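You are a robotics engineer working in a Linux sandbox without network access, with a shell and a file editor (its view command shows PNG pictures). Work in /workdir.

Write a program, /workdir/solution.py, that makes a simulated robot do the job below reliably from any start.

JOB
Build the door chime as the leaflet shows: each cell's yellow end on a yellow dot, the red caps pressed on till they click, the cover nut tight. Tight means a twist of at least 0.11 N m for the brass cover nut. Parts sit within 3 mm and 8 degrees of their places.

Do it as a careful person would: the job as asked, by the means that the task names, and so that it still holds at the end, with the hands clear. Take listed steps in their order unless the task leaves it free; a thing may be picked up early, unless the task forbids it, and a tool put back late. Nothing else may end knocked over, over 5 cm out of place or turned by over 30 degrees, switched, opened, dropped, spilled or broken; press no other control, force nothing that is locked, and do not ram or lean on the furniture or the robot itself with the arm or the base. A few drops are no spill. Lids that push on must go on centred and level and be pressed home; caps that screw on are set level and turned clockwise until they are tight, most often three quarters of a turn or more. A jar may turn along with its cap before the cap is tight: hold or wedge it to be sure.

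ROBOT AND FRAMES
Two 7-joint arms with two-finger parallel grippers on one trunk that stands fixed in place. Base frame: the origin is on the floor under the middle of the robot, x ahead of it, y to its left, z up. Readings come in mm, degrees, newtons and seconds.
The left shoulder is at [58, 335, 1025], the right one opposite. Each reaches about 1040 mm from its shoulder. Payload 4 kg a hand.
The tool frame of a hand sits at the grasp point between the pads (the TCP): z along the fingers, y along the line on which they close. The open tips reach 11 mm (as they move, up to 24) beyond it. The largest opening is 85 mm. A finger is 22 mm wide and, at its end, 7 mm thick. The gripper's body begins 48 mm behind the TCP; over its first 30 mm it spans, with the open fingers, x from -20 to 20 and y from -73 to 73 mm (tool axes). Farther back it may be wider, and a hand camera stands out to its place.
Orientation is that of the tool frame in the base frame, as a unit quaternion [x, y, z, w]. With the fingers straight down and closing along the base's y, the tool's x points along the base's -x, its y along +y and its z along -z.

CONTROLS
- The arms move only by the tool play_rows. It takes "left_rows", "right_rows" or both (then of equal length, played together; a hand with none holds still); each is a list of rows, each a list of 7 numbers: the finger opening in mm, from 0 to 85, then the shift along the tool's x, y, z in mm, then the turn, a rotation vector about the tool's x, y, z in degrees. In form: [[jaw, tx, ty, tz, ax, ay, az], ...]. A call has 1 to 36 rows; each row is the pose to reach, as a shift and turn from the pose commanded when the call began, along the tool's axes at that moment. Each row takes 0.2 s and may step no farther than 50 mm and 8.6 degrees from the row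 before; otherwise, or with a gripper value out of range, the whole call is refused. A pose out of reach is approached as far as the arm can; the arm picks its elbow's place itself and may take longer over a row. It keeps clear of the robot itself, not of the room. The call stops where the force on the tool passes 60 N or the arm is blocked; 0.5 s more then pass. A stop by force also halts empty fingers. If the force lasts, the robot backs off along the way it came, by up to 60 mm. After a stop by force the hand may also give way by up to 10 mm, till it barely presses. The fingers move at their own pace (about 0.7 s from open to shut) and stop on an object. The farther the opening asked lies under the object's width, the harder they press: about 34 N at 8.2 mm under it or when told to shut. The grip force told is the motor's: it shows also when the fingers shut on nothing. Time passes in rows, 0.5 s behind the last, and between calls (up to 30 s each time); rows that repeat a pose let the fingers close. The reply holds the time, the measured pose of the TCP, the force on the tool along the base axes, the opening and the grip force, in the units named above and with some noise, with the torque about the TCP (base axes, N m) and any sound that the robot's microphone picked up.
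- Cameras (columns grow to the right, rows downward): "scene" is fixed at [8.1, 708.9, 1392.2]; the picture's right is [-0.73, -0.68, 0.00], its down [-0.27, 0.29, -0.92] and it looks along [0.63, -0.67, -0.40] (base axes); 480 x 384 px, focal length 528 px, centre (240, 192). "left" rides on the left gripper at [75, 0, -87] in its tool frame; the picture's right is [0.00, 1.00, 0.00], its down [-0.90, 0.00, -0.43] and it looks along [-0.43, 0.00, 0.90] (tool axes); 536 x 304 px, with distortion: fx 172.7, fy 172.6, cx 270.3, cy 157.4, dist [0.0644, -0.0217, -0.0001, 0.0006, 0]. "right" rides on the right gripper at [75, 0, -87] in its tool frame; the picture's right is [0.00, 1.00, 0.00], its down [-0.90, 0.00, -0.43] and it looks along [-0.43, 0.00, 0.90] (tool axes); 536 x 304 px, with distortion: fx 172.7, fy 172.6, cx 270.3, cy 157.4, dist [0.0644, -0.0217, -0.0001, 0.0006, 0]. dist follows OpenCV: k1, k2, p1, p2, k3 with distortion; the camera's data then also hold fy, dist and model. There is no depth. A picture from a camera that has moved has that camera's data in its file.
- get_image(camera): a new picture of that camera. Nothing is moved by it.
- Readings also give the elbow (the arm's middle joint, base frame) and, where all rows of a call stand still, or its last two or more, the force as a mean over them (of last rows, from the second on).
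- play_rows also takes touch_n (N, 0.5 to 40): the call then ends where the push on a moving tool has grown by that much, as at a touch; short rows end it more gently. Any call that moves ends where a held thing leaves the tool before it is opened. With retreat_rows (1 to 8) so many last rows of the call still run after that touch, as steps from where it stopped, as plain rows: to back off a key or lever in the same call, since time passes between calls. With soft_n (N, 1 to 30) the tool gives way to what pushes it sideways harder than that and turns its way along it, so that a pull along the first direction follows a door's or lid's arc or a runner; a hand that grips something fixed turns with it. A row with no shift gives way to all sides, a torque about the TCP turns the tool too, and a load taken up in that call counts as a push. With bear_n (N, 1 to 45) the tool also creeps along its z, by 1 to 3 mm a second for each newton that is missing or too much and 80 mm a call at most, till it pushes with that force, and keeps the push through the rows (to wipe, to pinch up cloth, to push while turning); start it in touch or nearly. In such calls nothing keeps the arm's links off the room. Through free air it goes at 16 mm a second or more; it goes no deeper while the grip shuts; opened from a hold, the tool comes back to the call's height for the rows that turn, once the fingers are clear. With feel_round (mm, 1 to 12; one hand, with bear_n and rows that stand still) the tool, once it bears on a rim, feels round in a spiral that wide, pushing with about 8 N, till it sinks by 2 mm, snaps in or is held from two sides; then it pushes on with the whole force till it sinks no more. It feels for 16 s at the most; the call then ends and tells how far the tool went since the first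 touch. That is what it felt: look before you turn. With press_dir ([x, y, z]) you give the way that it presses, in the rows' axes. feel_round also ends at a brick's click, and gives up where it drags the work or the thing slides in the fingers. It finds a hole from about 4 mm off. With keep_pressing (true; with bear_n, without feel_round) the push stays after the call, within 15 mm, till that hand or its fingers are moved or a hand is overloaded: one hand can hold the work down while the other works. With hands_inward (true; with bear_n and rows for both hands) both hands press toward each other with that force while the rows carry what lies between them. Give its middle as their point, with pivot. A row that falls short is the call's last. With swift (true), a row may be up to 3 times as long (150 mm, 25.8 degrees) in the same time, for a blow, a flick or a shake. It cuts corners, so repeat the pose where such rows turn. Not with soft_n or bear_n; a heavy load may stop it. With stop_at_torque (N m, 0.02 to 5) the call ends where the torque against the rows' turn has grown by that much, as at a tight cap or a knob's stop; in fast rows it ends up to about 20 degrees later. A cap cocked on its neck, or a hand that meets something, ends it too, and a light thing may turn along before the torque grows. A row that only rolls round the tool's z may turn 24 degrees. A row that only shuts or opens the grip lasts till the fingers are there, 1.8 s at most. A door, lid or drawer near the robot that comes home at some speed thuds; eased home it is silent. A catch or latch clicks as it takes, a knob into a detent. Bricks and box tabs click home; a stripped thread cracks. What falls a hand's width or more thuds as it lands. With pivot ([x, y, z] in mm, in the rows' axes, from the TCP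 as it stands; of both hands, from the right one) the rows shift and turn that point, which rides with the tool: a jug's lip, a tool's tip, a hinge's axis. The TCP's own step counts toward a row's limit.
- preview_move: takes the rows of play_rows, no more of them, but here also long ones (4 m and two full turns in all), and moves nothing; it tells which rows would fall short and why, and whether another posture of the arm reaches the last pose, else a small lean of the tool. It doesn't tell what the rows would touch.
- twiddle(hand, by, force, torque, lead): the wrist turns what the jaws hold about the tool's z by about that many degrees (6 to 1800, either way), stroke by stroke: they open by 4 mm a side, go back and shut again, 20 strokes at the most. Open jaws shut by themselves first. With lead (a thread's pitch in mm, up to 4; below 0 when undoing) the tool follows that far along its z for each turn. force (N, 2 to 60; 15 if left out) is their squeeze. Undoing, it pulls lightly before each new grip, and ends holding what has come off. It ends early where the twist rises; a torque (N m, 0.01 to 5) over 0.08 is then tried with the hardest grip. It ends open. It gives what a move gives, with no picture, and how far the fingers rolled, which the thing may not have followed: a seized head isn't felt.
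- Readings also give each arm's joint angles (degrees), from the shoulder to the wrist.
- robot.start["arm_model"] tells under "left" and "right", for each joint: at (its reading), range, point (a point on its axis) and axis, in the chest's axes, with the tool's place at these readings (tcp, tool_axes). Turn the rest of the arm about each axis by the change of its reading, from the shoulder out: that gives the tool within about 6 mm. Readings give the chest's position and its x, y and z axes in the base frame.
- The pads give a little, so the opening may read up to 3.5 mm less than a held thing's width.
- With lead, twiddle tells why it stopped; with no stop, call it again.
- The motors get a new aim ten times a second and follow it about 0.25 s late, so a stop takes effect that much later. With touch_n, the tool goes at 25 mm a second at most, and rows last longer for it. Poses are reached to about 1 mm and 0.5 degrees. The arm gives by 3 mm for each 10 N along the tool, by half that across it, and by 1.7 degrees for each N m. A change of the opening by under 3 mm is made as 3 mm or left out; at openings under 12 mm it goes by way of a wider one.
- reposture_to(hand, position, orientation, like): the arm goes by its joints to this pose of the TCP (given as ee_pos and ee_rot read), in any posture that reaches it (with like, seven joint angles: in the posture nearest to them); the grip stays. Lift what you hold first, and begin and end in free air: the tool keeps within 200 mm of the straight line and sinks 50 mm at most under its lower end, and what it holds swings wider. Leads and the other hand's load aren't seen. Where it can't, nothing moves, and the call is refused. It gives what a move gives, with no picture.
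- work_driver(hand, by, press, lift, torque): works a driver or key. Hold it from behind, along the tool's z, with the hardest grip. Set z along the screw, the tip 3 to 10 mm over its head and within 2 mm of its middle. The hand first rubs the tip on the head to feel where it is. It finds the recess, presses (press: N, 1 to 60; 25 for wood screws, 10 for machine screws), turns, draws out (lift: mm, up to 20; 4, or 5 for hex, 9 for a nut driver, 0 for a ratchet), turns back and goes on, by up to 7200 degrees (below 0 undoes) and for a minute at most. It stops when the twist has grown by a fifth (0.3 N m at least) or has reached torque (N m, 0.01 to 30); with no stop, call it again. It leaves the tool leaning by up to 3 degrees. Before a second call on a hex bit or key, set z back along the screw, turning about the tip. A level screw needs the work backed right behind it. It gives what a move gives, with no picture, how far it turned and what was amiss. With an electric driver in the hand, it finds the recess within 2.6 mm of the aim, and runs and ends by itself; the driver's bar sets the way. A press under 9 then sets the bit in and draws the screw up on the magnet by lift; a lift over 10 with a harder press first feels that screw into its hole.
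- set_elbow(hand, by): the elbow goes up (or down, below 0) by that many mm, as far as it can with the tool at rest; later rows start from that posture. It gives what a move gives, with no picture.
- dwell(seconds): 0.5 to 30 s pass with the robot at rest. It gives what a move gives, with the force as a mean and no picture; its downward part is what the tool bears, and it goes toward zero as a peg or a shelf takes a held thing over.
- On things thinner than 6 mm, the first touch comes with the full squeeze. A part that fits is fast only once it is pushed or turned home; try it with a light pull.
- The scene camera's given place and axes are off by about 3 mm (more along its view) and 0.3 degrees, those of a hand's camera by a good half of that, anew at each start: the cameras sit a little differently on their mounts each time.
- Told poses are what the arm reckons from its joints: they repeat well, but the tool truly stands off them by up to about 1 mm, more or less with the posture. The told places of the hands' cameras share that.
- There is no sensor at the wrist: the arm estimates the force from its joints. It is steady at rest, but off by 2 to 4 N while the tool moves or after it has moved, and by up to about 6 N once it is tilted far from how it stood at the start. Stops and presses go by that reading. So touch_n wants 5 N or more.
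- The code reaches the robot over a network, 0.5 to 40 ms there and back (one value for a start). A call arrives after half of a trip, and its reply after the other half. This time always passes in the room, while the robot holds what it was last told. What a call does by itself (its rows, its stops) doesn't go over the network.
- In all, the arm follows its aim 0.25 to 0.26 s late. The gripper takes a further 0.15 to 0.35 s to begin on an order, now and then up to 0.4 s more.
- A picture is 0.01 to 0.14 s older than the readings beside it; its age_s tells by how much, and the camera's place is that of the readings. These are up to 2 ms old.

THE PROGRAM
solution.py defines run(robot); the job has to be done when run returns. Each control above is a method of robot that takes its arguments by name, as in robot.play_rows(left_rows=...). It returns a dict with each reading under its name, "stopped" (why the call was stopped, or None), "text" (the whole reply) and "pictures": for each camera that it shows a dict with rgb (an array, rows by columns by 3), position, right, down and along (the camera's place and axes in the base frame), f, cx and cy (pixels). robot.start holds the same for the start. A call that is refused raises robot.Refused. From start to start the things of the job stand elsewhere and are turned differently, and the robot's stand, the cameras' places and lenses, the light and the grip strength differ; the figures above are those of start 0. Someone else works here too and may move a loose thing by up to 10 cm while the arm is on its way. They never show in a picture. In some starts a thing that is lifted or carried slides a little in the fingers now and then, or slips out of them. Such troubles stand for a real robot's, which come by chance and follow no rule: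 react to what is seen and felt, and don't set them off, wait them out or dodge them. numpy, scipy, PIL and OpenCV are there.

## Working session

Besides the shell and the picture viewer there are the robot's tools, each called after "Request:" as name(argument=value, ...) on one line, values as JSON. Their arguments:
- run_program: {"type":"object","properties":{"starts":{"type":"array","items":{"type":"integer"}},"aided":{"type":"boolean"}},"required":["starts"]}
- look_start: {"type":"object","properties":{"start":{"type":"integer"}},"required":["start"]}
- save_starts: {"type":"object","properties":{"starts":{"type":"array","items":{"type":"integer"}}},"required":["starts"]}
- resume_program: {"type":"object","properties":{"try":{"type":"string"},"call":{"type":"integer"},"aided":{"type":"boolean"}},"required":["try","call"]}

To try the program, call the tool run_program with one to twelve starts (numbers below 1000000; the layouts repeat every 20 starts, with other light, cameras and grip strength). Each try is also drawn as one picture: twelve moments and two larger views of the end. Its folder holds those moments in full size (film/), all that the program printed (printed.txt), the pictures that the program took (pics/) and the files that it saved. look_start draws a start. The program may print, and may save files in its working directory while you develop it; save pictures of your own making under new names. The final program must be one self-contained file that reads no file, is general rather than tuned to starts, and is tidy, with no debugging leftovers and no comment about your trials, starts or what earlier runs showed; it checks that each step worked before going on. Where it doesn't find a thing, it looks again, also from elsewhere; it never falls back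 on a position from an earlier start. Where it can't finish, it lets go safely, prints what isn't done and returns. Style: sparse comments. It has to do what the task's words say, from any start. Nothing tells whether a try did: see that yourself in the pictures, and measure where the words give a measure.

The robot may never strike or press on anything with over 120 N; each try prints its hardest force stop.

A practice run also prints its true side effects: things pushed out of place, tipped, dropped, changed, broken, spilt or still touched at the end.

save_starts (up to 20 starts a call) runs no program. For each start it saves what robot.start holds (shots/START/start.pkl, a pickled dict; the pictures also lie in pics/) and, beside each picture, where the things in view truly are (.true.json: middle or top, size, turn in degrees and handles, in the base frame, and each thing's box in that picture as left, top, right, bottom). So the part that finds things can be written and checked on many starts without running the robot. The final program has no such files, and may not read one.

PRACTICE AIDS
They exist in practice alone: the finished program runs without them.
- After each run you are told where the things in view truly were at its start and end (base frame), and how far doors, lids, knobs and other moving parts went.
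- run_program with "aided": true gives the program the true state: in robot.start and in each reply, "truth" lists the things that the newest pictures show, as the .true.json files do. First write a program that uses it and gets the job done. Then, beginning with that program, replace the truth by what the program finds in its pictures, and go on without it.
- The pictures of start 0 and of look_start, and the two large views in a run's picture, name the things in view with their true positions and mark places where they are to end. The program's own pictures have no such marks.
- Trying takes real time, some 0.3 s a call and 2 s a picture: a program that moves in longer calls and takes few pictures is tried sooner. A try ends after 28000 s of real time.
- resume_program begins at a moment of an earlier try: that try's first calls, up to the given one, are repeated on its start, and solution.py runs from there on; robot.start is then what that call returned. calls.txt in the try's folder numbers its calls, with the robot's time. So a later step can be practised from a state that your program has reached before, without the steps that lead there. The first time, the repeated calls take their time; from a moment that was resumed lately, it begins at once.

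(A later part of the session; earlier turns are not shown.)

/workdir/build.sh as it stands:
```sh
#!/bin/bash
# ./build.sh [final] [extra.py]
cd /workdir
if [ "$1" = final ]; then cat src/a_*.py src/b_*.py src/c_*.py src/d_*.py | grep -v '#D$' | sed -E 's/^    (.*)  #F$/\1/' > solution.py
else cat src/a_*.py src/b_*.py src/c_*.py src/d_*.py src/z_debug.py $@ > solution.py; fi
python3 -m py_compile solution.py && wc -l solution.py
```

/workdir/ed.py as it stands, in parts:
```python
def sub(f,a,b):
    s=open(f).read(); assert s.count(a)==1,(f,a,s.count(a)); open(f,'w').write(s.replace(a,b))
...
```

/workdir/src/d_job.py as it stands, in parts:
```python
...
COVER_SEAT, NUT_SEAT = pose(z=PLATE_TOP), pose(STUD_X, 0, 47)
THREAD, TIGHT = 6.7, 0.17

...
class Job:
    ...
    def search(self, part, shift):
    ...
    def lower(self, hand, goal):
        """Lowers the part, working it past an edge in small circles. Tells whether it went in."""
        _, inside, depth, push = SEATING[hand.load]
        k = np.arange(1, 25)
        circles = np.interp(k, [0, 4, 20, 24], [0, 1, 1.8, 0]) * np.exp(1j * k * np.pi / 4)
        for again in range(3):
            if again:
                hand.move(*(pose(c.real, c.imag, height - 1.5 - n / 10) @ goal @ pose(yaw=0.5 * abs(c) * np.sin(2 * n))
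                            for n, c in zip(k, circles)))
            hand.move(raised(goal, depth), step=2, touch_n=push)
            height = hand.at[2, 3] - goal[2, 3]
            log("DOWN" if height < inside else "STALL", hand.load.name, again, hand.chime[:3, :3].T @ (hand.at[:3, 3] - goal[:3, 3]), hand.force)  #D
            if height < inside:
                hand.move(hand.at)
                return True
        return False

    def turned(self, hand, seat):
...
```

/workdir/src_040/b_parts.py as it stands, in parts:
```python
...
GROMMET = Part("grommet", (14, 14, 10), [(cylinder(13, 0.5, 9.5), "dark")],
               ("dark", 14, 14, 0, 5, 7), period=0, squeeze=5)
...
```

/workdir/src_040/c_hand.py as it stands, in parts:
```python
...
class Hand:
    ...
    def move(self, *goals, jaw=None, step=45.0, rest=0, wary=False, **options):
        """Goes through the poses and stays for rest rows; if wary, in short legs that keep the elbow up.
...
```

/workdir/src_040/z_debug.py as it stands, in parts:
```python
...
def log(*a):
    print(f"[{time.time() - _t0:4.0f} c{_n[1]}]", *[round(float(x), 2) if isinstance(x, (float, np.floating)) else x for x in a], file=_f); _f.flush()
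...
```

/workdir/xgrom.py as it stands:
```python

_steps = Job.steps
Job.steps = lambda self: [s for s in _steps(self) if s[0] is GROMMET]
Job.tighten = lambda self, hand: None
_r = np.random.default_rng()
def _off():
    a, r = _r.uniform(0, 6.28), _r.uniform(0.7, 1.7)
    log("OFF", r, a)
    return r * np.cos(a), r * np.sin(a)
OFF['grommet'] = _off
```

Request:
run_program(starts=[99,1,5,13,25,33,35,47], aided=true)

```text
start 99: the program ran to its end; ended at 232 s after 133 calls; force stops 0; side effects: none; picture: runs/042_start99/film.png
truly, at the start (base frame, mm): rubber grommet middle [447.0, 211.0, 910.0], turned -157.0 degrees; green chime cell middle [526.0, 317.0, 917.0], turned -90.0 degrees; rubber grommet middle [407.0, 197.0, 910.0], turned -7.0 degrees; green chime cell middle [526.0, 272.0, 917.0], turned -90.0 degrees; rubber grommet middle [450.0, 298.0, 910.0], turned -105.0 degrees; green chime cell middle [526.0, 227.0, 917.0], turned -90.0 degrees; rubber grommet middle [462.0, 179.0, 910.0], turned 79.0 degrees; green chime cell middle [526.0, 182.0, 917.0], turned -90.0 degrees; long tone bar middle [503.0, -235.0, 919.0], turned -90.0 degrees; short tone bar middle [452.0, -235.0, 919.0], turned -90.0 degrees; blue cell clamp middle [404.0, -235.0, 921.0], turned -90.0 degrees; striker coil middle [561.0, -152.0, 920.0], turned -153.0 degrees; brown chime cover middle [678.0, -224.0, 930.0], turned -95.0 degrees; red push cap middle [412.0, 278.0, 911.0], turned 134.0 degrees; red push cap middle [367.0, 59.0, 911.0], turned 57.0 degrees; red push cap middle [384.0, 146.0, 911.0], turned -10.0 degrees
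truly, at the end (base frame, mm): rubber grommet middle [516.0, -42.0, 924.0], turned -158.0 degrees; green chime cell middle [526.0, 317.0, 917.0], turned -90.0 degrees; rubber grommet middle [515.0, 70.0, 924.0], turned -3.0 degrees; green chime cell middle [526.0, 272.0, 917.0], turned -90.0 degrees; rubber grommet middle [426.0, -26.0, 924.0], turned -115.0 degrees; green chime cell middle [526.0, 227.0, 917.0], turned -90.0 degrees; rubber grommet middle [426.0, 54.0, 924.0], turned 79.0 degrees; green chime cell middle [526.0, 182.0, 917.0], turned -90.0 degrees; long tone bar middle [503.0, -235.0, 919.0], turned -90.0 degrees; short tone bar middle [452.0, -235.0, 919.0], turned -90.0 degrees; blue cell clamp middle [404.0, -235.0, 921.0], turned -90.0 degrees; striker coil middle [561.0, -152.0, 920.0], turned -153.0 degrees; brown chime cover middle [678.0, -224.0, 930.0], turned -95.0 degrees; red push cap middle [412.0, 278.0, 911.0], turned 134.0 degrees; red push cap middle [367.0, 59.0, 911.0], turned 57.0 degrees; red push cap middle [384.0, 146.0, 911.0], turned -10.0 degrees
The chime is built.

start 1: the program ran to its end; ended at 261 s after 146 calls; force stops 0; side effects: none; picture: runs/042_start1/film.png
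truly, at the start (base frame, mm): rubber grommet middle [442.0, 126.0, 910.0], turned -56.0 degrees; green chime cell middle [519.0, 209.0, 917.0], turned -91.0 degrees; rubber grommet middle [368.0, 5.0, 910.0], turned -29.0 degrees; green chime cell middle [518.0, 164.0, 917.0], turned -91.0 degrees; rubber grommet middle [386.0, 97.0, 910.0], turned 101.0 degrees; green chime cell middle [518.0, 119.0, 917.0], turned -91.0 degrees; rubber grommet middle [379.0, 158.0, 910.0], turned 21.0 degrees; green chime cell middle [517.0, 74.0, 917.0], turned -91.0 degrees; long tone bar middle [496.0, -344.0, 919.0], turned -94.0 degrees; short tone bar middle [445.0, -341.0, 919.0], turned -94.0 degrees; blue cell clamp middle [397.0, -338.0, 921.0], turned -94.0 degrees; striker coil middle [560.0, -252.0, 920.0], turned 41.0 degrees; brown chime cover middle [683.0, -333.0, 930.0], turned -89.0 degrees; red push cap middle [384.0, -31.0, 911.0], turned -37.0 degrees; red push cap middle [486.0, 273.0, 911.0], turned -145.0 degrees; red push cap middle [457.0, 77.0, 911.0], turned -60.0 degrees
truly, at the end (base frame, mm): rubber grommet middle [519.0, -25.0, 924.0], turned -58.0 degrees; green chime cell middle [519.0, 209.0, 917.0], turned -91.0 degrees; rubber grommet middle [519.0, -137.0, 924.0], turned -25.0 degrees; green chime cell middle [518.0, 164.0, 917.0], turned -91.0 degrees; rubber grommet middle [429.0, -41.0, 924.0], turned 102.0 degrees; green chime cell middle [518.0, 119.0, 917.0], turned -91.0 degrees; rubber grommet middle [429.0, -121.0, 924.0], turned 22.0 degrees; green chime cell middle [517.0, 74.0, 917.0], turned -91.0 degrees; long tone bar middle [496.0, -344.0, 919.0], turned -94.0 degrees; short tone bar middle [445.0, -341.0, 919.0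], turned -94.0 degrees; blue cell clamp middle [397.0, -338.0, 921.0], turned -94.0 degrees; striker coil middle [560.0, -252.0, 920.0], turned 41.0 degrees; brown chime cover middle [683.0, -333.0, 930.0], turned -89.0 degrees; red push cap middle [384.0, -31.0, 911.0], turned -37.0 degrees; red push cap middle [486.0, 273.0, 911.0], turned -145.0 degrees; red push cap middle [457.0, 77.0, 911.0], turned -60.0 degrees
The chime is built.

start 5: the program ran to its end; ended at 270 s after 151 calls; force stops 0; side effects: none; picture: runs/042_start5/film.png
truly, at the start (base frame, mm): rubber grommet middle [371.0, 249.0, 910.0], turned -113.0 degrees; green chime cell middle [476.0, 217.0, 917.0], turned -90.0 degrees; rubber grommet middle [328.0, -148.0, 910.0], turned 48.0 degrees; green chime cell middle [476.0, 172.0, 917.0], turned -90.0 degrees; rubber grommet middle [397.0, 79.0, 910.0], turned -170.0 degrees; green chime cell middle [476.0, 127.0, 917.0], turned -90.0 degrees; rubber grommet middle [343.0, 62.0, 910.0], turned 178.0 degrees; green chime cell middle [476.0, 82.0, 917.0], turned -90.0 degrees; long tone bar middle [452.0, -333.0, 919.0], turned -85.0 degrees; short tone bar middle [401.0, -338.0, 919.0], turned -85.0 degrees; blue cell clamp middle [353.0, -342.0, 921.0], turned -85.0 degrees; striker coil middle [515.0, -272.0, 920.0], turned -167.0 degrees; brown chime cover middle [633.0, -325.0, 930.0], turned -90.0 degrees; red push cap middle [379.0, 185.0, 911.0], turned 94.0 degrees; red push cap middle [337.0, 278.0, 911.0], turned 169.0 degrees; red push cap middle [327.0, -224.0, 911.0], turned 5.0 degrees
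truly, at the end (base frame, mm): rubber grommet middle [377.0, -128.0, 924.0], turned -112.0 degrees; green chime cell middle [476.0, 217.0, 917.0], turned -90.0 degrees; rubber grommet middle [467.0, -145.0, 924.0], turned 49.0 degrees; green chime cell middle [476.0, 172.0, 917.0], turned -90.0 degrees; rubber grommet middle [467.0, -32.0, 924.0], turned -156.0 degrees; green chime cell middle [476.0, 127.0, 917.0], turned -90.0 degrees; rubber grommet middle [377.0, -49.0, 924.0], turned 171.0 degrees; green chime cell middle [476.0, 82.0, 917.0], turned -90.0 degrees; long tone bar middle [452.0, -333.0, 919.0], turned -85.0 degrees; short tone bar middle [401.0, -338.0, 919.0], turned -85.0 degrees; blue cell clamp middle [353.0, -342.0, 921.0], turned -85.0 degrees; striker coil middle [515.0, -272.0, 920.0], turned -167.0 degrees; brown chime cover middle [633.0, -325.0, 930.0], turned -90.0 degrees; red push cap middle [379.0, 185.0, 911.0], turned 94.0 degrees; red push cap middle [327.0, -224.0, 911.0], turned 5.0 degrees; red push cap middle [391.0, -232.0, 911.0], turned 160.0 degrees
truly, parts that move: guide book drawer slides from 0 (shut) to 275 (open) mm: 0 at the start, 0 to 0 on the way, 0 at the end
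The chime is built.

start 13: the program ran to its end; ended at 369 s after 196 calls; force stops 0; side effects: none; picture: runs/042_start13/film.png
truly, at the start (base frame, mm): rubber grommet middle [656.0, 364.0, 910.0], turned 104.0 degrees; green chime cell middle [612.0, 317.0, 917.0], turned -89.0 degrees; rubber grommet middle [483.0, -129.0, 910.0], turned -63.0 degrees; green chime cell middle [613.0, 272.0, 917.0], turned -89.0 degrees; rubber grommet middle [499.0, 317.0, 910.0], turned -85.0 degrees; green chime cell middle [615.0, 227.0, 917.0], turned -89.0 degrees; rubber grommet middle [515.0, 227.0, 910.0], turned -136.0 degrees; green chime cell middle [616.0, 182.0, 917.0], turned -89.0 degrees; long tone bar middle [601.0, -305.0, 919.0], turned -93.0 degrees; short tone bar middle [550.0, -302.0, 919.0], turned -93.0 degrees; blue cell clamp middle [502.0, -300.0, 921.0], turned -93.0 degrees; striker coil middle [663.0, -251.0, 920.0], turned 172.0 degrees; brown chime cover middle [783.0, -275.0, 930.0], turned -90.0 degrees; red push cap middle [529.0, 139.0, 911.0], turned 107.0 degrees; red push cap middle [504.0, 178.0, 911.0], turned -76.0 degrees; red push cap middle [476.0, 113.0, 911.0], turned -91.0 degrees
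truly, at the end (base frame, mm): rubber grommet middle [526.0, -77.0, 924.0], turned -112.0 degrees; green chime cell middle [612.0, 317.0, 917.0], turned -89.0 degrees; rubber grommet middle [616.0, -92.0, 924.0], turned -67.0 degrees; green chime cell middle [613.0, 272.0, 917.0], turned -89.0 degrees; rubber grommet middle [526.0, 4.0, 924.0], turned -111.0 degrees; green chime cell middle [615.0, 227.0, 917.0], turned -89.0 degrees; rubber grommet middle [616.0, 20.0, 924.0], turned -137.0 degrees; green chime cell middle [616.0, 182.0, 917.0], turned -89.0 degrees; long tone bar middle [601.0, -305.0, 919.0], turned -93.0 degrees; short tone bar middle [550.0, -302.0, 919.0], turned -93.0 degrees; blue cell clamp middle [502.0, -300.0, 921.0], turned -93.0 degrees; striker coil middle [663.0, -251.0, 920.0], turned 172.0 degrees; brown chime cover middle [783.0, -275.0, 930.0], turned -90.0 degrees; red push cap middle [529.0, 139.0, 911.0], turned 107.0 degrees; red push cap middle [504.0, 178.0, 911.0], turned -76.0 degrees; red push cap middle [476.0, 113.0, 911.0], turned -91.0 degrees
The chime is built.

start 25: the program ran to its end; ended at 230 s after 130 calls; force stops 0; side effects: none; picture: runs/042_start25/film.png
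truly, at the start (base frame, mm): rubber grommet middle [371.0, 249.0, 910.0], turned -113.0 degrees; green chime cell middle [476.0, 217.0, 917.0], turned -90.0 degrees; rubber grommet middle [328.0, -148.0, 910.0], turned 48.0 degrees; green chime cell middle [476.0, 172.0, 917.0], turned -90.0 degrees; rubber grommet middle [397.0, 79.0, 910.0], turned -170.0 degrees; green chime cell middle [476.0, 127.0, 917.0], turned -90.0 degrees; rubber grommet middle [343.0, 62.0, 910.0], turned 178.0 degrees; green chime cell middle [476.0, 82.0, 917.0], turned -90.0 degrees; long tone bar middle [452.0, -333.0, 919.0], turned -85.0 degrees; short tone bar middle [401.0, -338.0, 919.0], turned -85.0 degrees; blue cell clamp middle [353.0, -342.0, 921.0], turned -85.0 degrees; striker coil middle [515.0, -272.0, 920.0], turned -167.0 degrees; brown chime cover middle [633.0, -325.0, 930.0], turned -90.0 degrees; red push cap middle [379.0, 185.0, 911.0], turned 94.0 degrees; red push cap middle [337.0, 278.0, 911.0], turned 169.0 degrees; red push cap middle [327.0, -224.0, 911.0], turned 5.0 degrees
truly, at the end (base frame, mm): rubber grommet middle [376.0, -122.0, 924.0], turned -112.0 degrees; green chime cell middle [476.0, 217.0, 917.0], turned -90.0 degrees; rubber grommet middle [466.0, -138.0, 924.0], turned 49.0 degrees; green chime cell middle [476.0, 172.0, 917.0], turned -90.0 degrees; rubber grommet middle [466.0, -27.0, 924.0], turned -167.0 degrees; green chime cell middle [476.0, 127.0, 917.0], turned -90.0 degrees; rubber grommet middle [376.0, -42.0, 924.0], turned 178.0 degrees; green chime cell middle [476.0, 82.0, 917.0], turned -90.0 degrees; long tone bar middle [452.0, -333.0, 919.0], turned -85.0 degrees; short tone bar middle [401.0, -338.0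, 919.0], turned -85.0 degrees; blue cell clamp middle [353.0, -342.0, 921.0], turned -85.0 degrees; striker coil middle [515.0, -272.0, 920.0], turned -167.0 degrees; brown chime cover middle [633.0, -325.0, 930.0], turned -90.0 degrees; red push cap middle [379.0, 185.0, 911.0], turned 94.0 degrees; red push cap middle [337.0, 278.0, 911.0], turned 169.0 degrees; red push cap middle [327.0, -224.0, 911.0], turned 5.0 degrees
The chime is built.

start 33: the program ran to its end; ended at 502 s after 264 calls; force stops 0; side effects: none; picture: runs/042_start33/film.png
truly, at the start (base frame, mm): rubber grommet middle [656.0, 364.0, 910.0], turned 104.0 degrees; green chime cell middle [612.0, 317.0, 917.0], turned -89.0 degrees; rubber grommet middle [483.0, -129.0, 910.0], turned -63.0 degrees; green chime cell middle [613.0, 272.0, 917.0], turned -89.0 degrees; rubber grommet middle [499.0, 317.0, 910.0], turned -85.0 degrees; green chime cell middle [615.0, 227.0, 917.0], turned -89.0 degrees; rubber grommet middle [515.0, 227.0, 910.0], turned -136.0 degrees; green chime cell middle [616.0, 182.0, 917.0], turned -89.0 degrees; long tone bar middle [601.0, -305.0, 919.0], turned -93.0 degrees; short tone bar middle [550.0, -302.0, 919.0], turned -93.0 degrees; blue cell clamp middle [502.0, -300.0, 921.0], turned -93.0 degrees; striker coil middle [663.0, -251.0, 920.0], turned 172.0 degrees; brown chime cover middle [783.0, -275.0, 930.0], turned -90.0 degrees; red push cap middle [529.0, 139.0, 911.0], turned 107.0 degrees; red push cap middle [504.0, 178.0, 911.0], turned -76.0 degrees; red push cap middle [476.0, 113.0, 911.0], turned -91.0 degrees
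truly, at the end (base frame, mm): rubber grommet middle [528.0, -77.0, 924.0], turned 68.0 degrees; green chime cell middle [612.0, 317.0, 917.0], turned -89.0 degrees; rubber grommet middle [618.0, -92.0, 924.0], turned -67.0 degrees; green chime cell middle [613.0, 272.0, 917.0], turned -89.0 degrees; rubber grommet middle [527.0, 3.0, 924.0], turned 158.0 degrees; green chime cell middle [615.0, 227.0, 917.0], turned -89.0 degrees; rubber grommet middle [617.0, 19.0, 924.0], turned -163.0 degrees; green chime cell middle [616.0, 182.0, 917.0], turned -89.0 degrees; long tone bar middle [601.0, -305.0, 919.0], turned -93.0 degrees; short tone bar middle [550.0, -302.0, 919.0], turned -93.0 degrees; blue cell clamp middle [502.0, -300.0, 921.0], turned -93.0 degrees; striker coil middle [663.0, -251.0, 920.0], turned 172.0 degrees; brown chime cover middle [783.0, -275.0, 930.0], turned -90.0 degrees; red push cap middle [529.0, 139.0, 911.0], turned 107.0 degrees; red push cap middle [504.0, 178.0, 911.0], turned -76.0 degrees; red push cap middle [476.0, 113.0, 911.0], turned -91.0 degrees
The chime is built.

start 35: the program ran to its end; ended at 221 s after 127 calls; force stops 0; side effects: none; picture: runs/042_start35/film.png
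truly, at the start (base frame, mm): rubber grommet middle [419.0, 38.0, 910.0], turned 165.0 degrees; green chime cell middle [545.0, 309.0, 917.0], turned -90.0 degrees; rubber grommet middle [449.0, 157.0, 910.0], turned -169.0 degrees; green chime cell middle [545.0, 264.0, 917.0], turned -90.0 degrees; rubber grommet middle [407.0, 398.0, 910.0], turned -80.0 degrees; green chime cell middle [545.0, 219.0, 917.0], turned -90.0 degrees; rubber grommet middle [471.0, 300.0, 910.0], turned 173.0 degrees; green chime cell middle [545.0, 174.0, 917.0], turned -90.0 degrees; long tone bar middle [549.0, -233.0, 919.0], turned -94.0 degrees; short tone bar middle [498.0, -229.0, 919.0], turned -94.0 degrees; blue cell clamp middle [450.0, -226.0, 921.0], turned -94.0 degrees; striker coil middle [608.0, -217.0, 920.0], turned 22.0 degrees; brown chime cover middle [733.0, -225.0, 930.0], turned -90.0 degrees; red push cap middle [427.0, 314.0, 911.0], turned -105.0 degrees; red push cap middle [488.0, 165.0, 911.0], turned 17.0 degrees; red push cap middle [460.0, 260.0, 911.0], turned 19.0 degrees
truly, at the end (base frame, mm): rubber grommet middle [566.0, -43.0, 924.0], turned 159.0 degrees; green chime cell middle [545.0, 309.0, 917.0], turned -90.0 degrees; rubber grommet middle [566.0, 69.0, 924.0], turned -165.0 degrees; green chime cell middle [545.0, 264.0, 917.0], turned -90.0 degrees; rubber grommet middle [476.0, -27.0, 924.0], turned -112.0 degrees; green chime cell middle [545.0, 219.0, 917.0], turned -90.0 degrees; rubber grommet middle [476.0, 54.0, 924.0], turned 157.0 degrees; green chime cell middle [545.0, 174.0, 917.0], turned -90.0 degrees; long tone bar middle [549.0, -233.0, 919.0], turned -94.0 degrees; short tone bar middle [498.0, -229.0, 919.0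], turned -94.0 degrees; blue cell clamp middle [450.0, -226.0, 921.0], turned -94.0 degrees; striker coil middle [608.0, -217.0, 920.0], turned 22.0 degrees; brown chime cover middle [733.0, -225.0, 930.0], turned -90.0 degrees; red push cap middle [427.0, 314.0, 911.0], turned -105.0 degrees; red push cap middle [488.0, 165.0, 911.0], turned 17.0 degrees; red push cap middle [460.0, 260.0, 911.0], turned 19.0 degrees
The chime is built.

start 47: the program ran to its end; ended at 466 s after 246 calls; force stops 0; side effects: none; picture: runs/042_start47/film.png
truly, at the start (base frame, mm): rubber grommet middle [680.0, 399.0, 910.0], turned 91.0 degrees; green chime cell middle [576.0, 318.0, 917.0], turned -90.0 degrees; rubber grommet middle [609.0, 371.0, 910.0], turned 14.0 degrees; green chime cell middle [576.0, 273.0, 917.0], turned -90.0 degrees; rubber grommet middle [428.0, 1.0, 910.0], turned 174.0 degrees; green chime cell middle [576.0, 228.0, 917.0], turned -90.0 degrees; rubber grommet middle [527.0, 368.0, 910.0], turned -160.0 degrees; green chime cell middle [576.0, 183.0, 917.0], turned -90.0 degrees; long tone bar middle [543.0, -215.0, 919.0], turned -96.0 degrees; short tone bar middle [492.0, -210.0, 919.0], turned -96.0 degrees; blue cell clamp middle [444.0, -205.0, 921.0], turned -96.0 degrees; striker coil middle [600.0, -275.0, 920.0], turned -5.0 degrees; brown chime cover middle [733.0, -225.0, 930.0], turned -90.0 degrees; red push cap middle [507.0, 245.0, 911.0], turned 133.0 degrees; red push cap middle [437.0, 285.0, 911.0], turned 131.0 degrees; red push cap middle [620.0, 429.0, 911.0], turned 155.0 degrees
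truly, at the end (base frame, mm): rubber grommet middle [475.0, -25.0, 924.0], turned -68.0 degrees; green chime cell middle [576.0, 318.0, 917.0], turned -90.0 degrees; rubber grommet middle [474.0, 54.0, 924.0], turned 122.0 degrees; green chime cell middle [576.0, 273.0, 917.0], turned -90.0 degrees; rubber grommet middle [564.0, 71.0, 924.0], turned 173.0 degrees; green chime cell middle [576.0, 228.0, 917.0], turned -90.0 degrees; rubber grommet middle [565.0, -40.0, 924.0], turned -47.0 degrees; green chime cell middle [576.0, 183.0, 917.0], turned -90.0 degrees; long tone bar middle [543.0, -215.0, 919.0], turned -96.0 degrees; short tone bar middle [492.0, -210.0, 919.0], turned -96.0 degrees; blue cell clamp middle [444.0, -205.0, 921.0], turned -96.0 degrees; striker coil middle [600.0, -275.0, 920.0], turned -5.0 degrees; brown chime cover middle [733.0, -225.0, 930.0], turned -90.0 degrees; red push cap middle [507.0, 245.0, 911.0], turned 133.0 degrees; red push cap middle [437.0, 285.0, 911.0], turned 131.0 degrees; red push cap middle [620.0, 429.0, 911.0], turned 155.0 degrees
The chime is built.
```

```bash
cd /workdir; python3 - <<'E'
import glob,re
for f in sorted(glob.glob('runs/042_start*/log.txt')):
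    out=[]
    for l in open(f):
        m=re.search(r'\] (STALL|DOWN) grommet (\d) \[([^\]]*)\]',l)
        if m: out.append(f"{m[1][0]}{float(m[3].split()[2]):.1f}")
        elif 'STEP' in l: out.append('|')
        elif 'PRESSED' in l: out.append('p'+l.split('grommet')[1].split()[1])
        else:
            for k in ('SLIPPED','NOT IN','NOT HOME','RETRIEVE','NUDGE','not seen'):
                if '] '+k in l: out.append(k)
    print(f.split('/')[1],' '.join(out))
E
```

```text
042_start1 | S22.1 D0.3 p0.3 p0.2 | S21.0 D-0.4 p0.5 p0.3 | D-0.1 p0.2 p0.1 | S22.1 D0.1 p0.2 p0.0
042_start13 | D0.2 p0.2 p0.1 | D-0.2 p0.4 p0.3 | D0.1 p0.4 p0.3 | D15.5 p19.2 p18.9 NOT HOME SLIPPED RETRIEVE RETRIEVE D-0.4 p0.3 p0.3
042_start25 | D0.1 p0.4 p0.3 | D-0.8 p0.1 p0.0 | D-0.4 p0.1 p-0.1 | D0.1 p0.6 p0.5
042_start33 | D14.5 p20.2 p19.3 NOT HOME SLIPPED p0.3 p0.2 | D-0.2 p0.5 p0.4 | D14.4 p17.8 p17.1 NOT HOME SLIPPED RETRIEVE RETRIEVE D-0.5 p0.6 p0.4 | D16.4 p19.6 p19.5 NOT HOME SLIPPED p17.0 p17.1 NOT HOME RETRIEVE S17.9 D11.8 p0.7 p0.3
042_start35 | D-0.0 p0.1 | D-0.3 p0.3 p0.1 | D0.2 p0.3 p0.2 | D0.1 p0.1
042_start47 | D-1.7 p0.3 p0.1 | D10.9 p-6.5 NOT HOME SLIPPED RETRIEVE RETRIEVE D-0.5 p0.4 p0.2 | D8.0 p0.3 p0.1 | D16.3 p18.7 p15.8 NOT HOME SLIPPED RETRIEVE D-0.1 p0.3 p0.1
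042_start5 | S19.4 D-0.4 p0.5 p0.3 | D-0.3 p0.4 p0.2 | S17.5 D15.0 p19.5 p18.7 NOT HOME SLIPPED p0.2 p0.0 | D-1.0 p0.3 p0.2
042_start99 | S19.3 D16.4 p0.59 p0.39 | D1.1 p0.29 p0.19 | D1.2 p0.39 p0.29 | S21.7 D1.2 p0.39 p0.39
```

```bash
cd /workdir && cp src_040/d_job.py src/d_job.py && python3 - <<'E'
from ed import *
sub(D, """            if height < inside:
                hand.move(hand.at)
                return True
        return False
""", """            # A grommet that stays wedged on its pin would lift the base; let go, it drops home.
            if height < inside or again == 2 and hand.load is GROMMET and height < THREADED:
                hand.move(hand.at)
                return True
        return False
""")
sub(D, "THREAD, TIGHT = 6.7, 0.17", "THREADED, THREAD, TIGHT = 17.0, 6.7, 0.17")
E
diff -r src src_040; ./build.sh xgrom.py; cat > t72.py <<'E'
import glob,re,sys
for f in sorted(glob.glob(f'runs/{sys.argv[1]}_start*/log.txt')):
    out=[]
    for l in open(f):
        m=re.search(r'\] (STALL|DOWN) grommet (\d) \[([^\]]*)\]',l)
        if m: out.append(f"{m[1][0]}{float(m[3].split()[2]):.1f}")
        elif 'STEP' in l: out.append('|')
        elif 'PRESSED grommet' in l: out.append('p'+l.split('grommet')[1].split()[1])
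        else:
            for k in ('NOT IN','NOT HOME','RETRIEVE','NUDGE','not seen'):
                if '] '+k in l: out.append(k)
    print(f.split('/')[1],' '.join(out))
E
```

```text
diff -r src/d_job.py src_040/d_job.py
24c24
< THREADED, THREAD, TIGHT = 17.0, 6.7, 0.17
---
> THREAD, TIGHT = 6.7, 0.17
665,666c665
<             # A grommet that stays wedged on its pin would lift the base; let go, it drops home.
<             if height < inside or again == 2 and hand.load is GROMMET and height < THREADED:
---
>             if height < inside:
1714 solution.py
```

Request:
run_program(starts=[99,5,13,33,47,53], aided=true)

```text
start 99: the program ran to its end; ended at 727 s after 373 calls; force stops 0; side effects: none; picture: runs/043_start99/film.png
truly, at the start (base frame, mm): rubber grommet middle [447.0, 211.0, 910.0], turned -157.0 degrees; green chime cell middle [526.0, 317.0, 917.0], turned -90.0 degrees; rubber grommet middle [407.0, 197.0, 910.0], turned -7.0 degrees; green chime cell middle [526.0, 272.0, 917.0], turned -90.0 degrees; rubber grommet middle [450.0, 298.0, 910.0], turned -105.0 degrees; green chime cell middle [526.0, 227.0, 917.0], turned -90.0 degrees; rubber grommet middle [462.0, 179.0, 910.0], turned 79.0 degrees; green chime cell middle [526.0, 182.0, 917.0], turned -90.0 degrees; long tone bar middle [503.0, -235.0, 919.0], turned -90.0 degrees; short tone bar middle [452.0, -235.0, 919.0], turned -90.0 degrees; blue cell clamp middle [404.0, -235.0, 921.0], turned -90.0 degrees; striker coil middle [561.0, -152.0, 920.0], turned -153.0 degrees; brown chime cover middle [678.0, -224.0, 930.0], turned -95.0 degrees; red push cap middle [412.0, 278.0, 911.0], turned 134.0 degrees; red push cap middle [367.0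, 59.0, 911.0], turned 57.0 degrees; red push cap middle [384.0, 146.0, 911.0], turned -10.0 degrees
truly, at the end (base frame, mm): rubber grommet middle [502.0, 113.0, 924.0], turned -141.0 degrees; green chime cell middle [527.0, 331.0, 917.0], turned -92.0 degrees; rubber grommet middle [512.0, 2.0, 924.0], turned -152.0 degrees; green chime cell middle [526.0, 286.0, 917.0], turned -92.0 degrees; rubber grommet middle [414.0, 88.0, 924.0], turned -108.0 degrees; green chime cell middle [524.0, 241.0, 917.0], turned -92.0 degrees; rubber grommet middle [422.0, 9.0, 924.0], turned -95.0 degrees; green chime cell middle [523.0, 196.0, 917.0], turned -92.0 degrees; long tone bar middle [503.0, -235.0, 919.0], turned -90.0 degrees; short tone bar middle [452.0, -235.0, 919.0], turned -90.0 degrees; blue cell clamp middle [404.0, -235.0, 921.0], turned -90.0 degrees; striker coil middle [561.0, -152.0, 920.0], turned -153.0 degrees; brown chime cover middle [678.0, -224.0, 930.0], turned -95.0 degrees; red push cap middle [412.0, 278.0, 911.0], turned 134.0 degrees; red push cap middle [367.0, 59.0, 911.0], turned 57.0 degrees; red push cap middle [383.0, 146.0, 911.0], turned -11.0 degrees
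The chime is built.

start 5: the program ran to its end; ended at 245 s after 137 calls; force stops 0; side effects: none; picture: runs/043_start5/film.png
truly, at the start (base frame, mm): rubber grommet middle [371.0, 249.0, 910.0], turned -113.0 degrees; green chime cell middle [476.0, 217.0, 917.0], turned -90.0 degrees; rubber grommet middle [328.0, -148.0, 910.0], turned 48.0 degrees; green chime cell middle [476.0, 172.0, 917.0], turned -90.0 degrees; rubber grommet middle [397.0, 79.0, 910.0], turned -170.0 degrees; green chime cell middle [476.0, 127.0, 917.0], turned -90.0 degrees; rubber grommet middle [343.0, 62.0, 910.0], turned 178.0 degrees; green chime cell middle [476.0, 82.0, 917.0], turned -90.0 degrees; long tone bar middle [452.0, -333.0, 919.0], turned -85.0 degrees; short tone bar middle [401.0, -338.0, 919.0], turned -85.0 degrees; blue cell clamp middle [353.0, -342.0, 921.0], turned -85.0 degrees; striker coil middle [515.0, -272.0, 920.0], turned -167.0 degrees; brown chime cover middle [633.0, -325.0, 930.0], turned -90.0 degrees; red push cap middle [379.0, 185.0, 911.0], turned 94.0 degrees; red push cap middle [337.0, 278.0, 911.0], turned 169.0 degrees; red push cap middle [327.0, -224.0, 911.0], turned 5.0 degrees
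truly, at the end (base frame, mm): rubber grommet middle [468.0, -26.0, 924.0], turned -104.0 degrees; green chime cell middle [476.0, 217.0, 917.0], turned -90.0 degrees; rubber grommet middle [468.0, -138.0, 924.0], turned 49.0 degrees; green chime cell middle [476.0, 172.0, 917.0], turned -90.0 degrees; rubber grommet middle [378.0, -43.0, 924.0], turned -158.0 degrees; green chime cell middle [476.0, 127.0, 917.0], turned -90.0 degrees; rubber grommet middle [378.0, -123.0, 924.0], turned 179.0 degrees; green chime cell middle [476.0, 82.0, 917.0], turned -90.0 degrees; long tone bar middle [452.0, -333.0, 919.0], turned -85.0 degrees; short tone bar middle [401.0, -338.0, 919.0], turned -85.0 degrees; blue cell clamp middle [353.0, -342.0, 921.0], turned -85.0 degrees; striker coil middle [515.0, -272.0, 920.0], turned -167.0 degrees; brown chime cover middle [633.0, -325.0, 930.0], turned -90.0 degrees; red push cap middle [379.0, 185.0, 911.0], turned 94.0 degrees; red push cap middle [327.0, -224.0, 911.0], turned 5.0 degrees; red push cap middle [391.0, -232.0, 911.0], turned 160.0 degrees
truly, parts that move: guide book drawer slides from 0 (shut) to 275 (open) mm: 0 at the start, 0 to 0 on the way, 0 at the end
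The chime is built.

start 13: the program ran to its end; ended at 275 s after 145 calls; force stops 0; side effects: none; picture: runs/043_start13/film.png
truly, at the start (base frame, mm): rubber grommet middle [656.0, 364.0, 910.0], turned 104.0 degrees; green chime cell middle [612.0, 317.0, 917.0], turned -89.0 degrees; rubber grommet middle [483.0, -129.0, 910.0], turned -63.0 degrees; green chime cell middle [613.0, 272.0, 917.0], turned -89.0 degrees; rubber grommet middle [499.0, 317.0, 910.0], turned -85.0 degrees; green chime cell middle [615.0, 227.0, 917.0], turned -89.0 degrees; rubber grommet middle [515.0, 227.0, 910.0], turned -136.0 degrees; green chime cell middle [616.0, 182.0, 917.0], turned -89.0 degrees; long tone bar middle [601.0, -305.0, 919.0], turned -93.0 degrees; short tone bar middle [550.0, -302.0, 919.0], turned -93.0 degrees; blue cell clamp middle [502.0, -300.0, 921.0], turned -93.0 degrees; striker coil middle [663.0, -251.0, 920.0], turned 172.0 degrees; brown chime cover middle [783.0, -275.0, 930.0], turned -90.0 degrees; red push cap middle [529.0, 139.0, 911.0], turned 107.0 degrees; red push cap middle [504.0, 178.0, 911.0], turned -76.0 degrees; red push cap middle [476.0, 113.0, 911.0], turned -91.0 degrees
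truly, at the end (base frame, mm): rubber grommet middle [524.0, -74.0, 924.0], turned 89.0 degrees; green chime cell middle [612.0, 317.0, 917.0], turned -89.0 degrees; rubber grommet middle [614.0, -90.0, 924.0], turned -68.0 degrees; green chime cell middle [613.0, 272.0, 917.0], turned -89.0 degrees; rubber grommet middle [524.0, 6.0, 924.0], turned -110.0 degrees; green chime cell middle [615.0, 227.0, 917.0], turned -89.0 degrees; rubber grommet middle [613.0, 22.0, 924.0], turned -101.0 degrees; green chime cell middle [616.0, 182.0, 917.0], turned -89.0 degrees; long tone bar middle [601.0, -305.0, 919.0], turned -93.0 degrees; short tone bar middle [550.0, -302.0, 919.0], turned -93.0 degrees; blue cell clamp middle [502.0, -300.0, 921.0], turned -93.0 degrees; striker coil middle [663.0, -251.0, 920.0], turned 172.0 degrees; brown chime cover middle [783.0, -275.0, 930.0], turned -90.0 degrees; red push cap middle [529.0, 139.0, 911.0], turned 107.0 degrees; red push cap middle [504.0, 178.0, 911.0], turned -76.0 degrees; red push cap middle [476.0, 113.0, 911.0], turned -91.0 degrees
The chime is built.

start 33: the program ran to its end; ended at 443 s after 224 calls; force stops 0; side effects: none; picture: runs/043_start33/film.png
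truly, at the start (base frame, mm): rubber grommet middle [656.0, 364.0, 910.0], turned 104.0 degrees; green chime cell middle [612.0, 317.0, 917.0], turned -89.0 degrees; rubber grommet middle [483.0, -129.0, 910.0], turned -63.0 degrees; green chime cell middle [613.0, 272.0, 917.0], turned -89.0 degrees; rubber grommet middle [499.0, 317.0, 910.0], turned -85.0 degrees; green chime cell middle [615.0, 227.0, 917.0], turned -89.0 degrees; rubber grommet middle [515.0, 227.0, 910.0], turned -136.0 degrees; green chime cell middle [616.0, 182.0, 917.0], turned -89.0 degrees; long tone bar middle [601.0, -305.0, 919.0], turned -93.0 degrees; short tone bar middle [550.0, -302.0, 919.0], turned -93.0 degrees; blue cell clamp middle [502.0, -300.0, 921.0], turned -93.0 degrees; striker coil middle [663.0, -251.0, 920.0], turned 172.0 degrees; brown chime cover middle [783.0, -275.0, 930.0], turned -90.0 degrees; red push cap middle [529.0, 139.0, 911.0], turned 107.0 degrees; red push cap middle [504.0, 178.0, 911.0], turned -76.0 degrees; red push cap middle [476.0, 113.0, 911.0], turned -91.0 degrees
truly, at the end (base frame, mm): rubber grommet middle [529.0, -73.0, 924.0], turned 89.0 degrees; green chime cell middle [612.0, 317.0, 917.0], turned -89.0 degrees; rubber grommet middle [621.0, 22.0, 924.0], turned -57.0 degrees; green chime cell middle [613.0, 272.0, 917.0], turned -89.0 degrees; rubber grommet middle [531.0, 7.0, 924.0], turned -107.0 degrees; green chime cell middle [615.0, 227.0, 917.0], turned -89.0 degrees; rubber grommet middle [619.0, -90.0, 924.0], turned 111.0 degrees; green chime cell middle [616.0, 182.0, 917.0], turned -89.0 degrees; long tone bar middle [601.0, -305.0, 919.0], turned -93.0 degrees; short tone bar middle [550.0, -302.0,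 919.0], turned -93.0 degrees; blue cell clamp middle [502.0, -300.0, 921.0], turned -93.0 degrees; striker coil middle [663.0, -251.0, 920.0], turned 172.0 degrees; brown chime cover middle [783.0, -275.0, 930.0], turned -90.0 degrees; red push cap middle [529.0, 139.0, 911.0], turned 107.0 degrees; red push cap middle [504.0, 178.0, 911.0], turned -76.0 degrees; red push cap middle [476.0, 113.0, 911.0], turned -91.0 degrees
The chime is built.

start 47: the program ran to its end; ended at 295 s after 153 calls; force stops 0; side effects: none; picture: runs/043_start47/film.png
truly, at the start (base frame, mm): rubber grommet middle [680.0, 399.0, 910.0], turned 91.0 degrees; green chime cell middle [576.0, 318.0, 917.0], turned -90.0 degrees; rubber grommet middle [609.0, 371.0, 910.0], turned 14.0 degrees; green chime cell middle [576.0, 273.0, 917.0], turned -90.0 degrees; rubber grommet middle [428.0, 1.0, 910.0], turned 174.0 degrees; green chime cell middle [576.0, 228.0, 917.0], turned -90.0 degrees; rubber grommet middle [527.0, 368.0, 910.0], turned -160.0 degrees; green chime cell middle [576.0, 183.0, 917.0], turned -90.0 degrees; long tone bar middle [543.0, -215.0, 919.0], turned -96.0 degrees; short tone bar middle [492.0, -210.0, 919.0], turned -96.0 degrees; blue cell clamp middle [444.0, -205.0, 921.0], turned -96.0 degrees; striker coil middle [600.0, -275.0, 920.0], turned -5.0 degrees; brown chime cover middle [733.0, -225.0, 930.0], turned -90.0 degrees; red push cap middle [507.0, 245.0, 911.0], turned 133.0 degrees; red push cap middle [437.0, 285.0, 911.0], turned 131.0 degrees; red push cap middle [620.0, 429.0, 911.0], turned 155.0 degrees
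truly, at the end (base frame, mm): rubber grommet middle [475.0, -25.0, 924.0], turned -152.0 degrees; green chime cell middle [576.0, 318.0, 917.0], turned -90.0 degrees; rubber grommet middle [476.0, 55.0, 924.0], turned 90.0 degrees; green chime cell middle [576.0, 273.0, 917.0], turned -90.0 degrees; rubber grommet middle [566.0, 72.0, 924.0], turned 171.0 degrees; green chime cell middle [576.0, 228.0, 917.0], turned -90.0 degrees; rubber grommet middle [566.0, -40.0, 924.0], turned -174.0 degrees; green chime cell middle [576.0, 183.0, 917.0], turned -90.0 degrees; long tone bar middle [543.0, -215.0, 919.0], turned -96.0 degrees; short tone bar middle [492.0, -210.0, 919.0], turned -96.0 degrees; blue cell clamp middle [444.0, -205.0, 921.0], turned -96.0 degrees; striker coil middle [600.0, -275.0, 920.0], turned -5.0 degrees; brown chime cover middle [733.0, -225.0, 930.0], turned -90.0 degrees; red push cap middle [507.0, 245.0, 911.0], turned 133.0 degrees; red push cap middle [437.0, 285.0, 911.0], turned 131.0 degrees; red push cap middle [620.0, 429.0, 911.0], turned 155.0 degrees
The chime is built.

start 53: the program ran to its end; ended at 343 s after 183 calls; force stops 0; side effects: none; picture: runs/043_start53/film.png
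truly, at the start (base frame, mm): rubber grommet middle [656.0, 364.0, 910.0], turned 104.0 degrees; green chime cell middle [612.0, 317.0, 917.0], turned -89.0 degrees; rubber grommet middle [483.0, -129.0, 910.0], turned -63.0 degrees; green chime cell middle [613.0, 272.0, 917.0], turned -89.0 degrees; rubber grommet middle [499.0, 317.0, 910.0], turned -85.0 degrees; green chime cell middle [615.0, 227.0, 917.0], turned -89.0 degrees; rubber grommet middle [515.0, 227.0, 910.0], turned -136.0 degrees; green chime cell middle [616.0, 182.0, 917.0], turned -89.0 degrees; long tone bar middle [601.0, -305.0, 919.0], turned -93.0 degrees; short tone bar middle [550.0, -302.0, 919.0], turned -93.0 degrees; blue cell clamp middle [502.0, -300.0, 921.0], turned -93.0 degrees; striker coil middle [663.0, -251.0, 920.0], turned 172.0 degrees; brown chime cover middle [783.0, -275.0, 930.0], turned -90.0 degrees; red push cap middle [529.0, 139.0, 911.0], turned 107.0 degrees; red push cap middle [504.0, 178.0, 911.0], turned -76.0 degrees; red push cap middle [476.0, 113.0, 911.0], turned -91.0 degrees
truly, at the end (base frame, mm): rubber grommet middle [527.0, 7.0, 924.0], turned 89.0 degrees; green chime cell middle [612.0, 317.0, 917.0], turned -89.0 degrees; rubber grommet middle [617.0, -89.0, 924.0], turned -112.0 degrees; green chime cell middle [613.0, 272.0, 917.0], turned -89.0 degrees; rubber grommet middle [527.0, -73.0, 924.0], turned -103.0 degrees; green chime cell middle [615.0, 227.0, 917.0], turned -89.0 degrees; rubber grommet middle [617.0, 23.0, 924.0], turned -136.0 degrees; green chime cell middle [616.0, 182.0, 917.0], turned -89.0 degrees; long tone bar middle [601.0, -305.0, 919.0], turned -93.0 degrees; short tone bar middle [550.0, -302.0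, 919.0], turned -93.0 degrees; blue cell clamp middle [502.0, -300.0, 921.0], turned -93.0 degrees; striker coil middle [663.0, -251.0, 920.0], turned 172.0 degrees; brown chime cover middle [783.0, -275.0, 930.0], turned -90.0 degrees; red push cap middle [529.0, 139.0, 911.0], turned 107.0 degrees; red push cap middle [504.0, 178.0, 911.0], turned -76.0 degrees; red push cap middle [476.0, 113.0, 911.0], turned -91.0 degrees
The chime is built.
```

```bash
cd /workdir && python3 t72.py 043
```

```text
043_start13 | S9.5 S9.1 S8.7 p18.2 p11.5 p6.0 p0.5 p0.3 | S13.7 D-2.8 p0.2 p0.2 | S12.3 S11.1 S8.4 p0.5 p0.3 | D0.5 p0.7 p0.6
043_start33 | S18.2 S15.9 S15.5 p0.7 p0.6 | S16.5 S16.4 S16.2 p16.72 p16.61 NOT HOME RETRIEVE RETRIEVE RETRIEVE S18.9 S12.8 D-1.8 p0.3 p0.1 | D0.8 p0.5 p0.4 | D0.9 p0.4 p0.2
043_start47 | D-1.6 p0.4 p0.2 | D-1.5 p0.5 p0.4 | D-2.1 p0.5 p0.3 | S12.9 S3.2 S3.1 p15.2 p15.0 NOT HOME p0.4 p0.3
043_start5 | S17.8 S15.2 S15.2 p0.4 p0.2 | D0.1 p0.3 p0.1 | D-1.6 p0.2 p0.3 | D-0.4 p0.3 p0.1
043_start53 | D0.2 p-0.1 | S10.2 S3.9 S3.9 p-7.5 NOT HOME RETRIEVE D-0.1 p0.4 p0.3 | D0.3 p0.1 p-0.1 | D0.2 p0.2 p0.0
043_start99 | S22.0 D0.9 p0.6 p0.4 | not seen S20.6 S17.4 S17.2 S20.0 S14.0 S14.0 p-6.0 NOT HOME RETRIEVE RETRIEVE S20.6 S20.9 S20.5 S15.0 S15.0 S14.9 p-6.1 NOT HOME RETRIEVE RETRIEVE S21.0 S15.2 S15.1 p-6.0 NOT HOME RETRIEVE RETRIEVE S19.9 S11.4 D-0.0 p0.1 | S19.7 S16.9 S16.6 p0.6 p0.4 | S20.5 D-1.7 p0.4 p0.2
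```

```bash
cd /workdir && grep -n "STALL\|DOWN\|\] chime\|\] held\|OFF\|NOT HOME" runs/043_start99/log.txt | sed 's/^[0-9]*:\[ *[0-9]* //' | cut -c1-110 | sed -n 7,48p
```

```text
c88] held [-0.41 -0.11 -0.    0.   -0.    0.  ] 0.92 11 [0.2  0.27 0.   0.   0.   0.  ] True
c88] OFF 1.44 1.76
c93] STALL grommet 0 [ 0.58  0.42 20.6 ] [1.3 2.8 0. ]
c95] STALL grommet 1 [-0.52 -0.78 17.4 ] [-2.8  2.5  0. ]
c97] STALL grommet 2 [-0.22  0.82 17.2 ] [ 0.6  2.2 -0.3]
c101] chime [-8.04 -5.01  2.4 ] 0.61 215 [0.24 0.04 0.03]
c103] chime [ 0.17 -0.06  0.01] 0.62 214 [0.23 0.04 0.03]
c103] held [-0.33 -0.08 -0.    0.    0.    0.  ] 0.87 13 [0.19 0.24 0.   0.   0.   0.  ] True
c103] OFF 0.95 3.39
c108] STALL grommet 0 [-0.47 -0.36 20.  ] [ 2.   2.2 -0.5]
c110] STALL grommet 1 [ 0.56  0.4  14.  ] [0.2 2.4 1.3]
c112] STALL grommet 2 [ 0.95  0.08 14.  ] [-1.3  2.9  0.2]
c118] NOT HOME -6.0
c126] chime [-7.77  0.17  1.33] 0.6 200 [0.22 0.05 0.04]
c140] chime [ 0.26 -0.3  -0.02] 0.6 199 [0.22 0.04 0.04]
c167] chime [0.14 0.32 0.02] 0.61 209 [0.26 0.04 0.03]
c167] held [ 0.3  -0.08  0.    0.   -0.    0.  ] 1.0 13 [0.2  0.25 0.   0.   0.   0.  ] True
c167] OFF 1.59 3.12
c172] STALL grommet 0 [ 0.64 -0.17 20.6 ] [0.3 1.5 1.3]
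c174] STALL grommet 1 [-0.07 -0.22 20.9 ] [ 1.5 -0.5  1.8]
c176] STALL grommet 2 [-1.32  0.56 20.5 ] [ 0.1  1.7 -0.6]
c180] chime [ 0.22 -0.23 -0.04] 0.62 214 [0.24 0.04 0.03]
c180] held [-0.47 -0.1   0.    0.   -0.    0.  ] 0.92 11 [0.2  0.26 0.   0.   0.   0.  ] True
c180] OFF 1.03 5.05
c185] STALL grommet 0 [ 0.38 -0.58 15.  ] [0.6 1.9 0.5]
c187] STALL grommet 1 [ 0.16  0.74 15.  ] [-0.4  1.4  0.8]
c189] STALL grommet 2 [-0.43 -0.72 14.9 ] [ 0.4  1.7 -1.3]
c196] NOT HOME -6.1
c204] chime [-7.05  0.02  1.2 ] 0.6 200 [0.21 0.05 0.04]
c218] chime [-0.2   0.2   0.01] 0.6 198 [0.21 0.05 0.04]
c245] chime [ 0.37 -0.06 -0.04] 0.61 214 [0.23 0.04 0.03]
c245] held [ 0.15 -0.16  0.    0.   -0.    0.  ] 0.92 11 [0.19 0.26 0.   0.   0.   0.  ] True
c245] OFF 1.65 2.25
c250] STALL grommet 0 [-0.41  0.04 21.  ] [-1.5  1.8  2.1]
c252] STALL grommet 1 [ 0.1  0.2 15.2] [1.6 1.6 0.2]
c254] STALL grommet 2 [ 0.79 -0.06 15.1 ] [-1.7  0.4 -0.3]
c260] NOT HOME -6.0
c268] chime [-7.98 -1.14  1.1 ] 0.6 202 [0.21 0.05 0.04]
c282] chime [-0.65 -1.73 -0.38] 0.61 205 [0.21 0.04 0.04]
c300] chime [-1.64  1.38 -0.13] 0.42 104 [0.3  0.1  0.08]
c309] chime [ 0.68 -1.58  0.12] 0.97 335 [0.06 0.04 0.03]
c309] held [ 0.54 -0.02  0.    0.    0.   -0.  ] 1.0 13 [0.2  0.26 0.   0.   0.   0.  ] True
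```

```bash
cd /workdir && python3 - <<'E'
import glob,re,numpy as np,collections
S=[]
for f in sorted(glob.glob('runs/03[0-8]_start*/log.txt')+glob.glob('runs/04[23]_start*/log.txt')):
    tag='';n=0
    for l in open(f):
        m=re.search(r'  view (\d+) \w+ ?(.*)',l)
        if m: n=int(m[1]); tag=m[2].strip()
        m=re.search(r'\] chime \[([^\]]*)\] ([\d.]+) (\d+)',l)
        if m: S.append((f.split('/')[1],n,tag,float(m[2]),int(m[3]),np.abs([float(a) for a in m[1].split()]).max()))
by=collections.defaultdict(list)
for s in S: by[s[2].split()[0] if s[2].startswith('stray') else s[2]].append(s[3])
for k,v in by.items(): print(k,len(v),np.percentile(v,[0,1,5,25,50]).round(2))
print([(s[0],s[1],s[2],s[3],s[4],round(s[5],1)) for s in S if 0.6<=s[3]<0.78 and s[0]!='043_start99'][:40])
E
sed -n '/^def candidates/,/^def /p' src/b_parts.py
```

```text
offer cell 238 [0.93 0.95 0.96 0.97 0.97]
offer clamp 58 [0.98 0.98 0.99 0.99 1.  ]
offer coil 56 [0.95 0.96 0.98 0.98 0.99]
offer grommet 291 [0.61 0.62 0.96 0.98 0.98]
offer long bar 51 [0.98 0.98 0.99 0.99 0.99]
offer short bar 51 [0.97 0.97 0.98 0.98 0.99]
offer cap 199 [0.93 0.94 0.97 0.98 0.98]
offer 62 [0.95 0.95 0.96 0.97 0.98]
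offer nut 47 [0.92 0.92 0.93 0.94 0.95]
nut 184 [0.68 0.68 0.92 0.94 0.98]
tight 46 [0.72 0.8  0.91 0.98 0.98]
stray 229 [0.42 0.6  0.76 0.89 0.94]
[('031_start0', 31, 'stray clamp', 0.75, 173, np.float64(1.7)), ('032_start0', 134, 'stray cap', 0.76, 105, np.float64(1.0)), ('032_start13', 53, 'stray cell', 0.7, 151, np.float64(1.2)), ('032_start15', 39, 'stray grommet', 0.76, 148, np.float64(1.0)), ('032_start15', 107, 'nut', 0.68, 460, np.float64(6.9)), ('032_start15', 109, 'nut', 0.68, 464, np.float64(6.1)), ('032_start15', 110, 'nut', 0.68, 487, np.float64(0.3)), ('032_start15', 111, 'tight', 0.72, 460, np.float64(11.8)), ('032_start4', 100, 'stray grommet', 0.73, 124, np.float64(0.1)), ('042_start47', 44, 'stray grommet', 0.69, 157, np.float64(1.6))]
def candidates(view, part, centre, radius):
    """For each place around centre where the part's patch shows, the rough poses it may have."""
    material, length, width, x, z, margin = part.patch
    pitch = 2.0 if width < 50 else 4.0
    n = int((radius + length / 2 + 20) / pitch)
    X, Y = np.meshgrid(*[np.arange(-n, n + 1) * pitch] * 2)
    colour, seen = view.colours_at(np.dstack([X, Y, np.full_like(X, z)]) + centre)
    maps = np.dstack([likeness(colour, material) * seen, seen]).astype(np.float32)
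    best, turn = np.zeros(X.shape, np.float32), np.zeros(X.shape)
    for yaw in np.arange(0, 180, max(3, 500 // length)) if length > width else [0]:
        M = cv2.getRotationMatrix2D((n, n), float(yaw), 1)
        turned = cv2.warpAffine(maps, M, X.shape)
        score = patch_scores(*cv2.split(turned), length, width, margin, pitch)
        score = cv2.warpAffine(score, M, X.shape, flags=cv2.WARP_INVERSE_MAP)
        turn[score > best] = yaw
        best = np.maximum(best, score)
    best[np.hypot(X, Y) > radius] = 0
    found = []
    while best.max() > 0.45 and len(found) < 8:
        k = np.unravel_index(best.argmax(), best.shape)
        flips = range(0, part.period or 1, 180 if length > width else 20)
        found.append([pose(*centre + [X[k], Y[k], 0], turn[k] + flip) @ pose(-x) for flip in flips])
        best[np.hypot(X - X[k], Y - Y[k]) < max(width, 0.3 * length)] = 0
    return found


def share(view, material, points):
```

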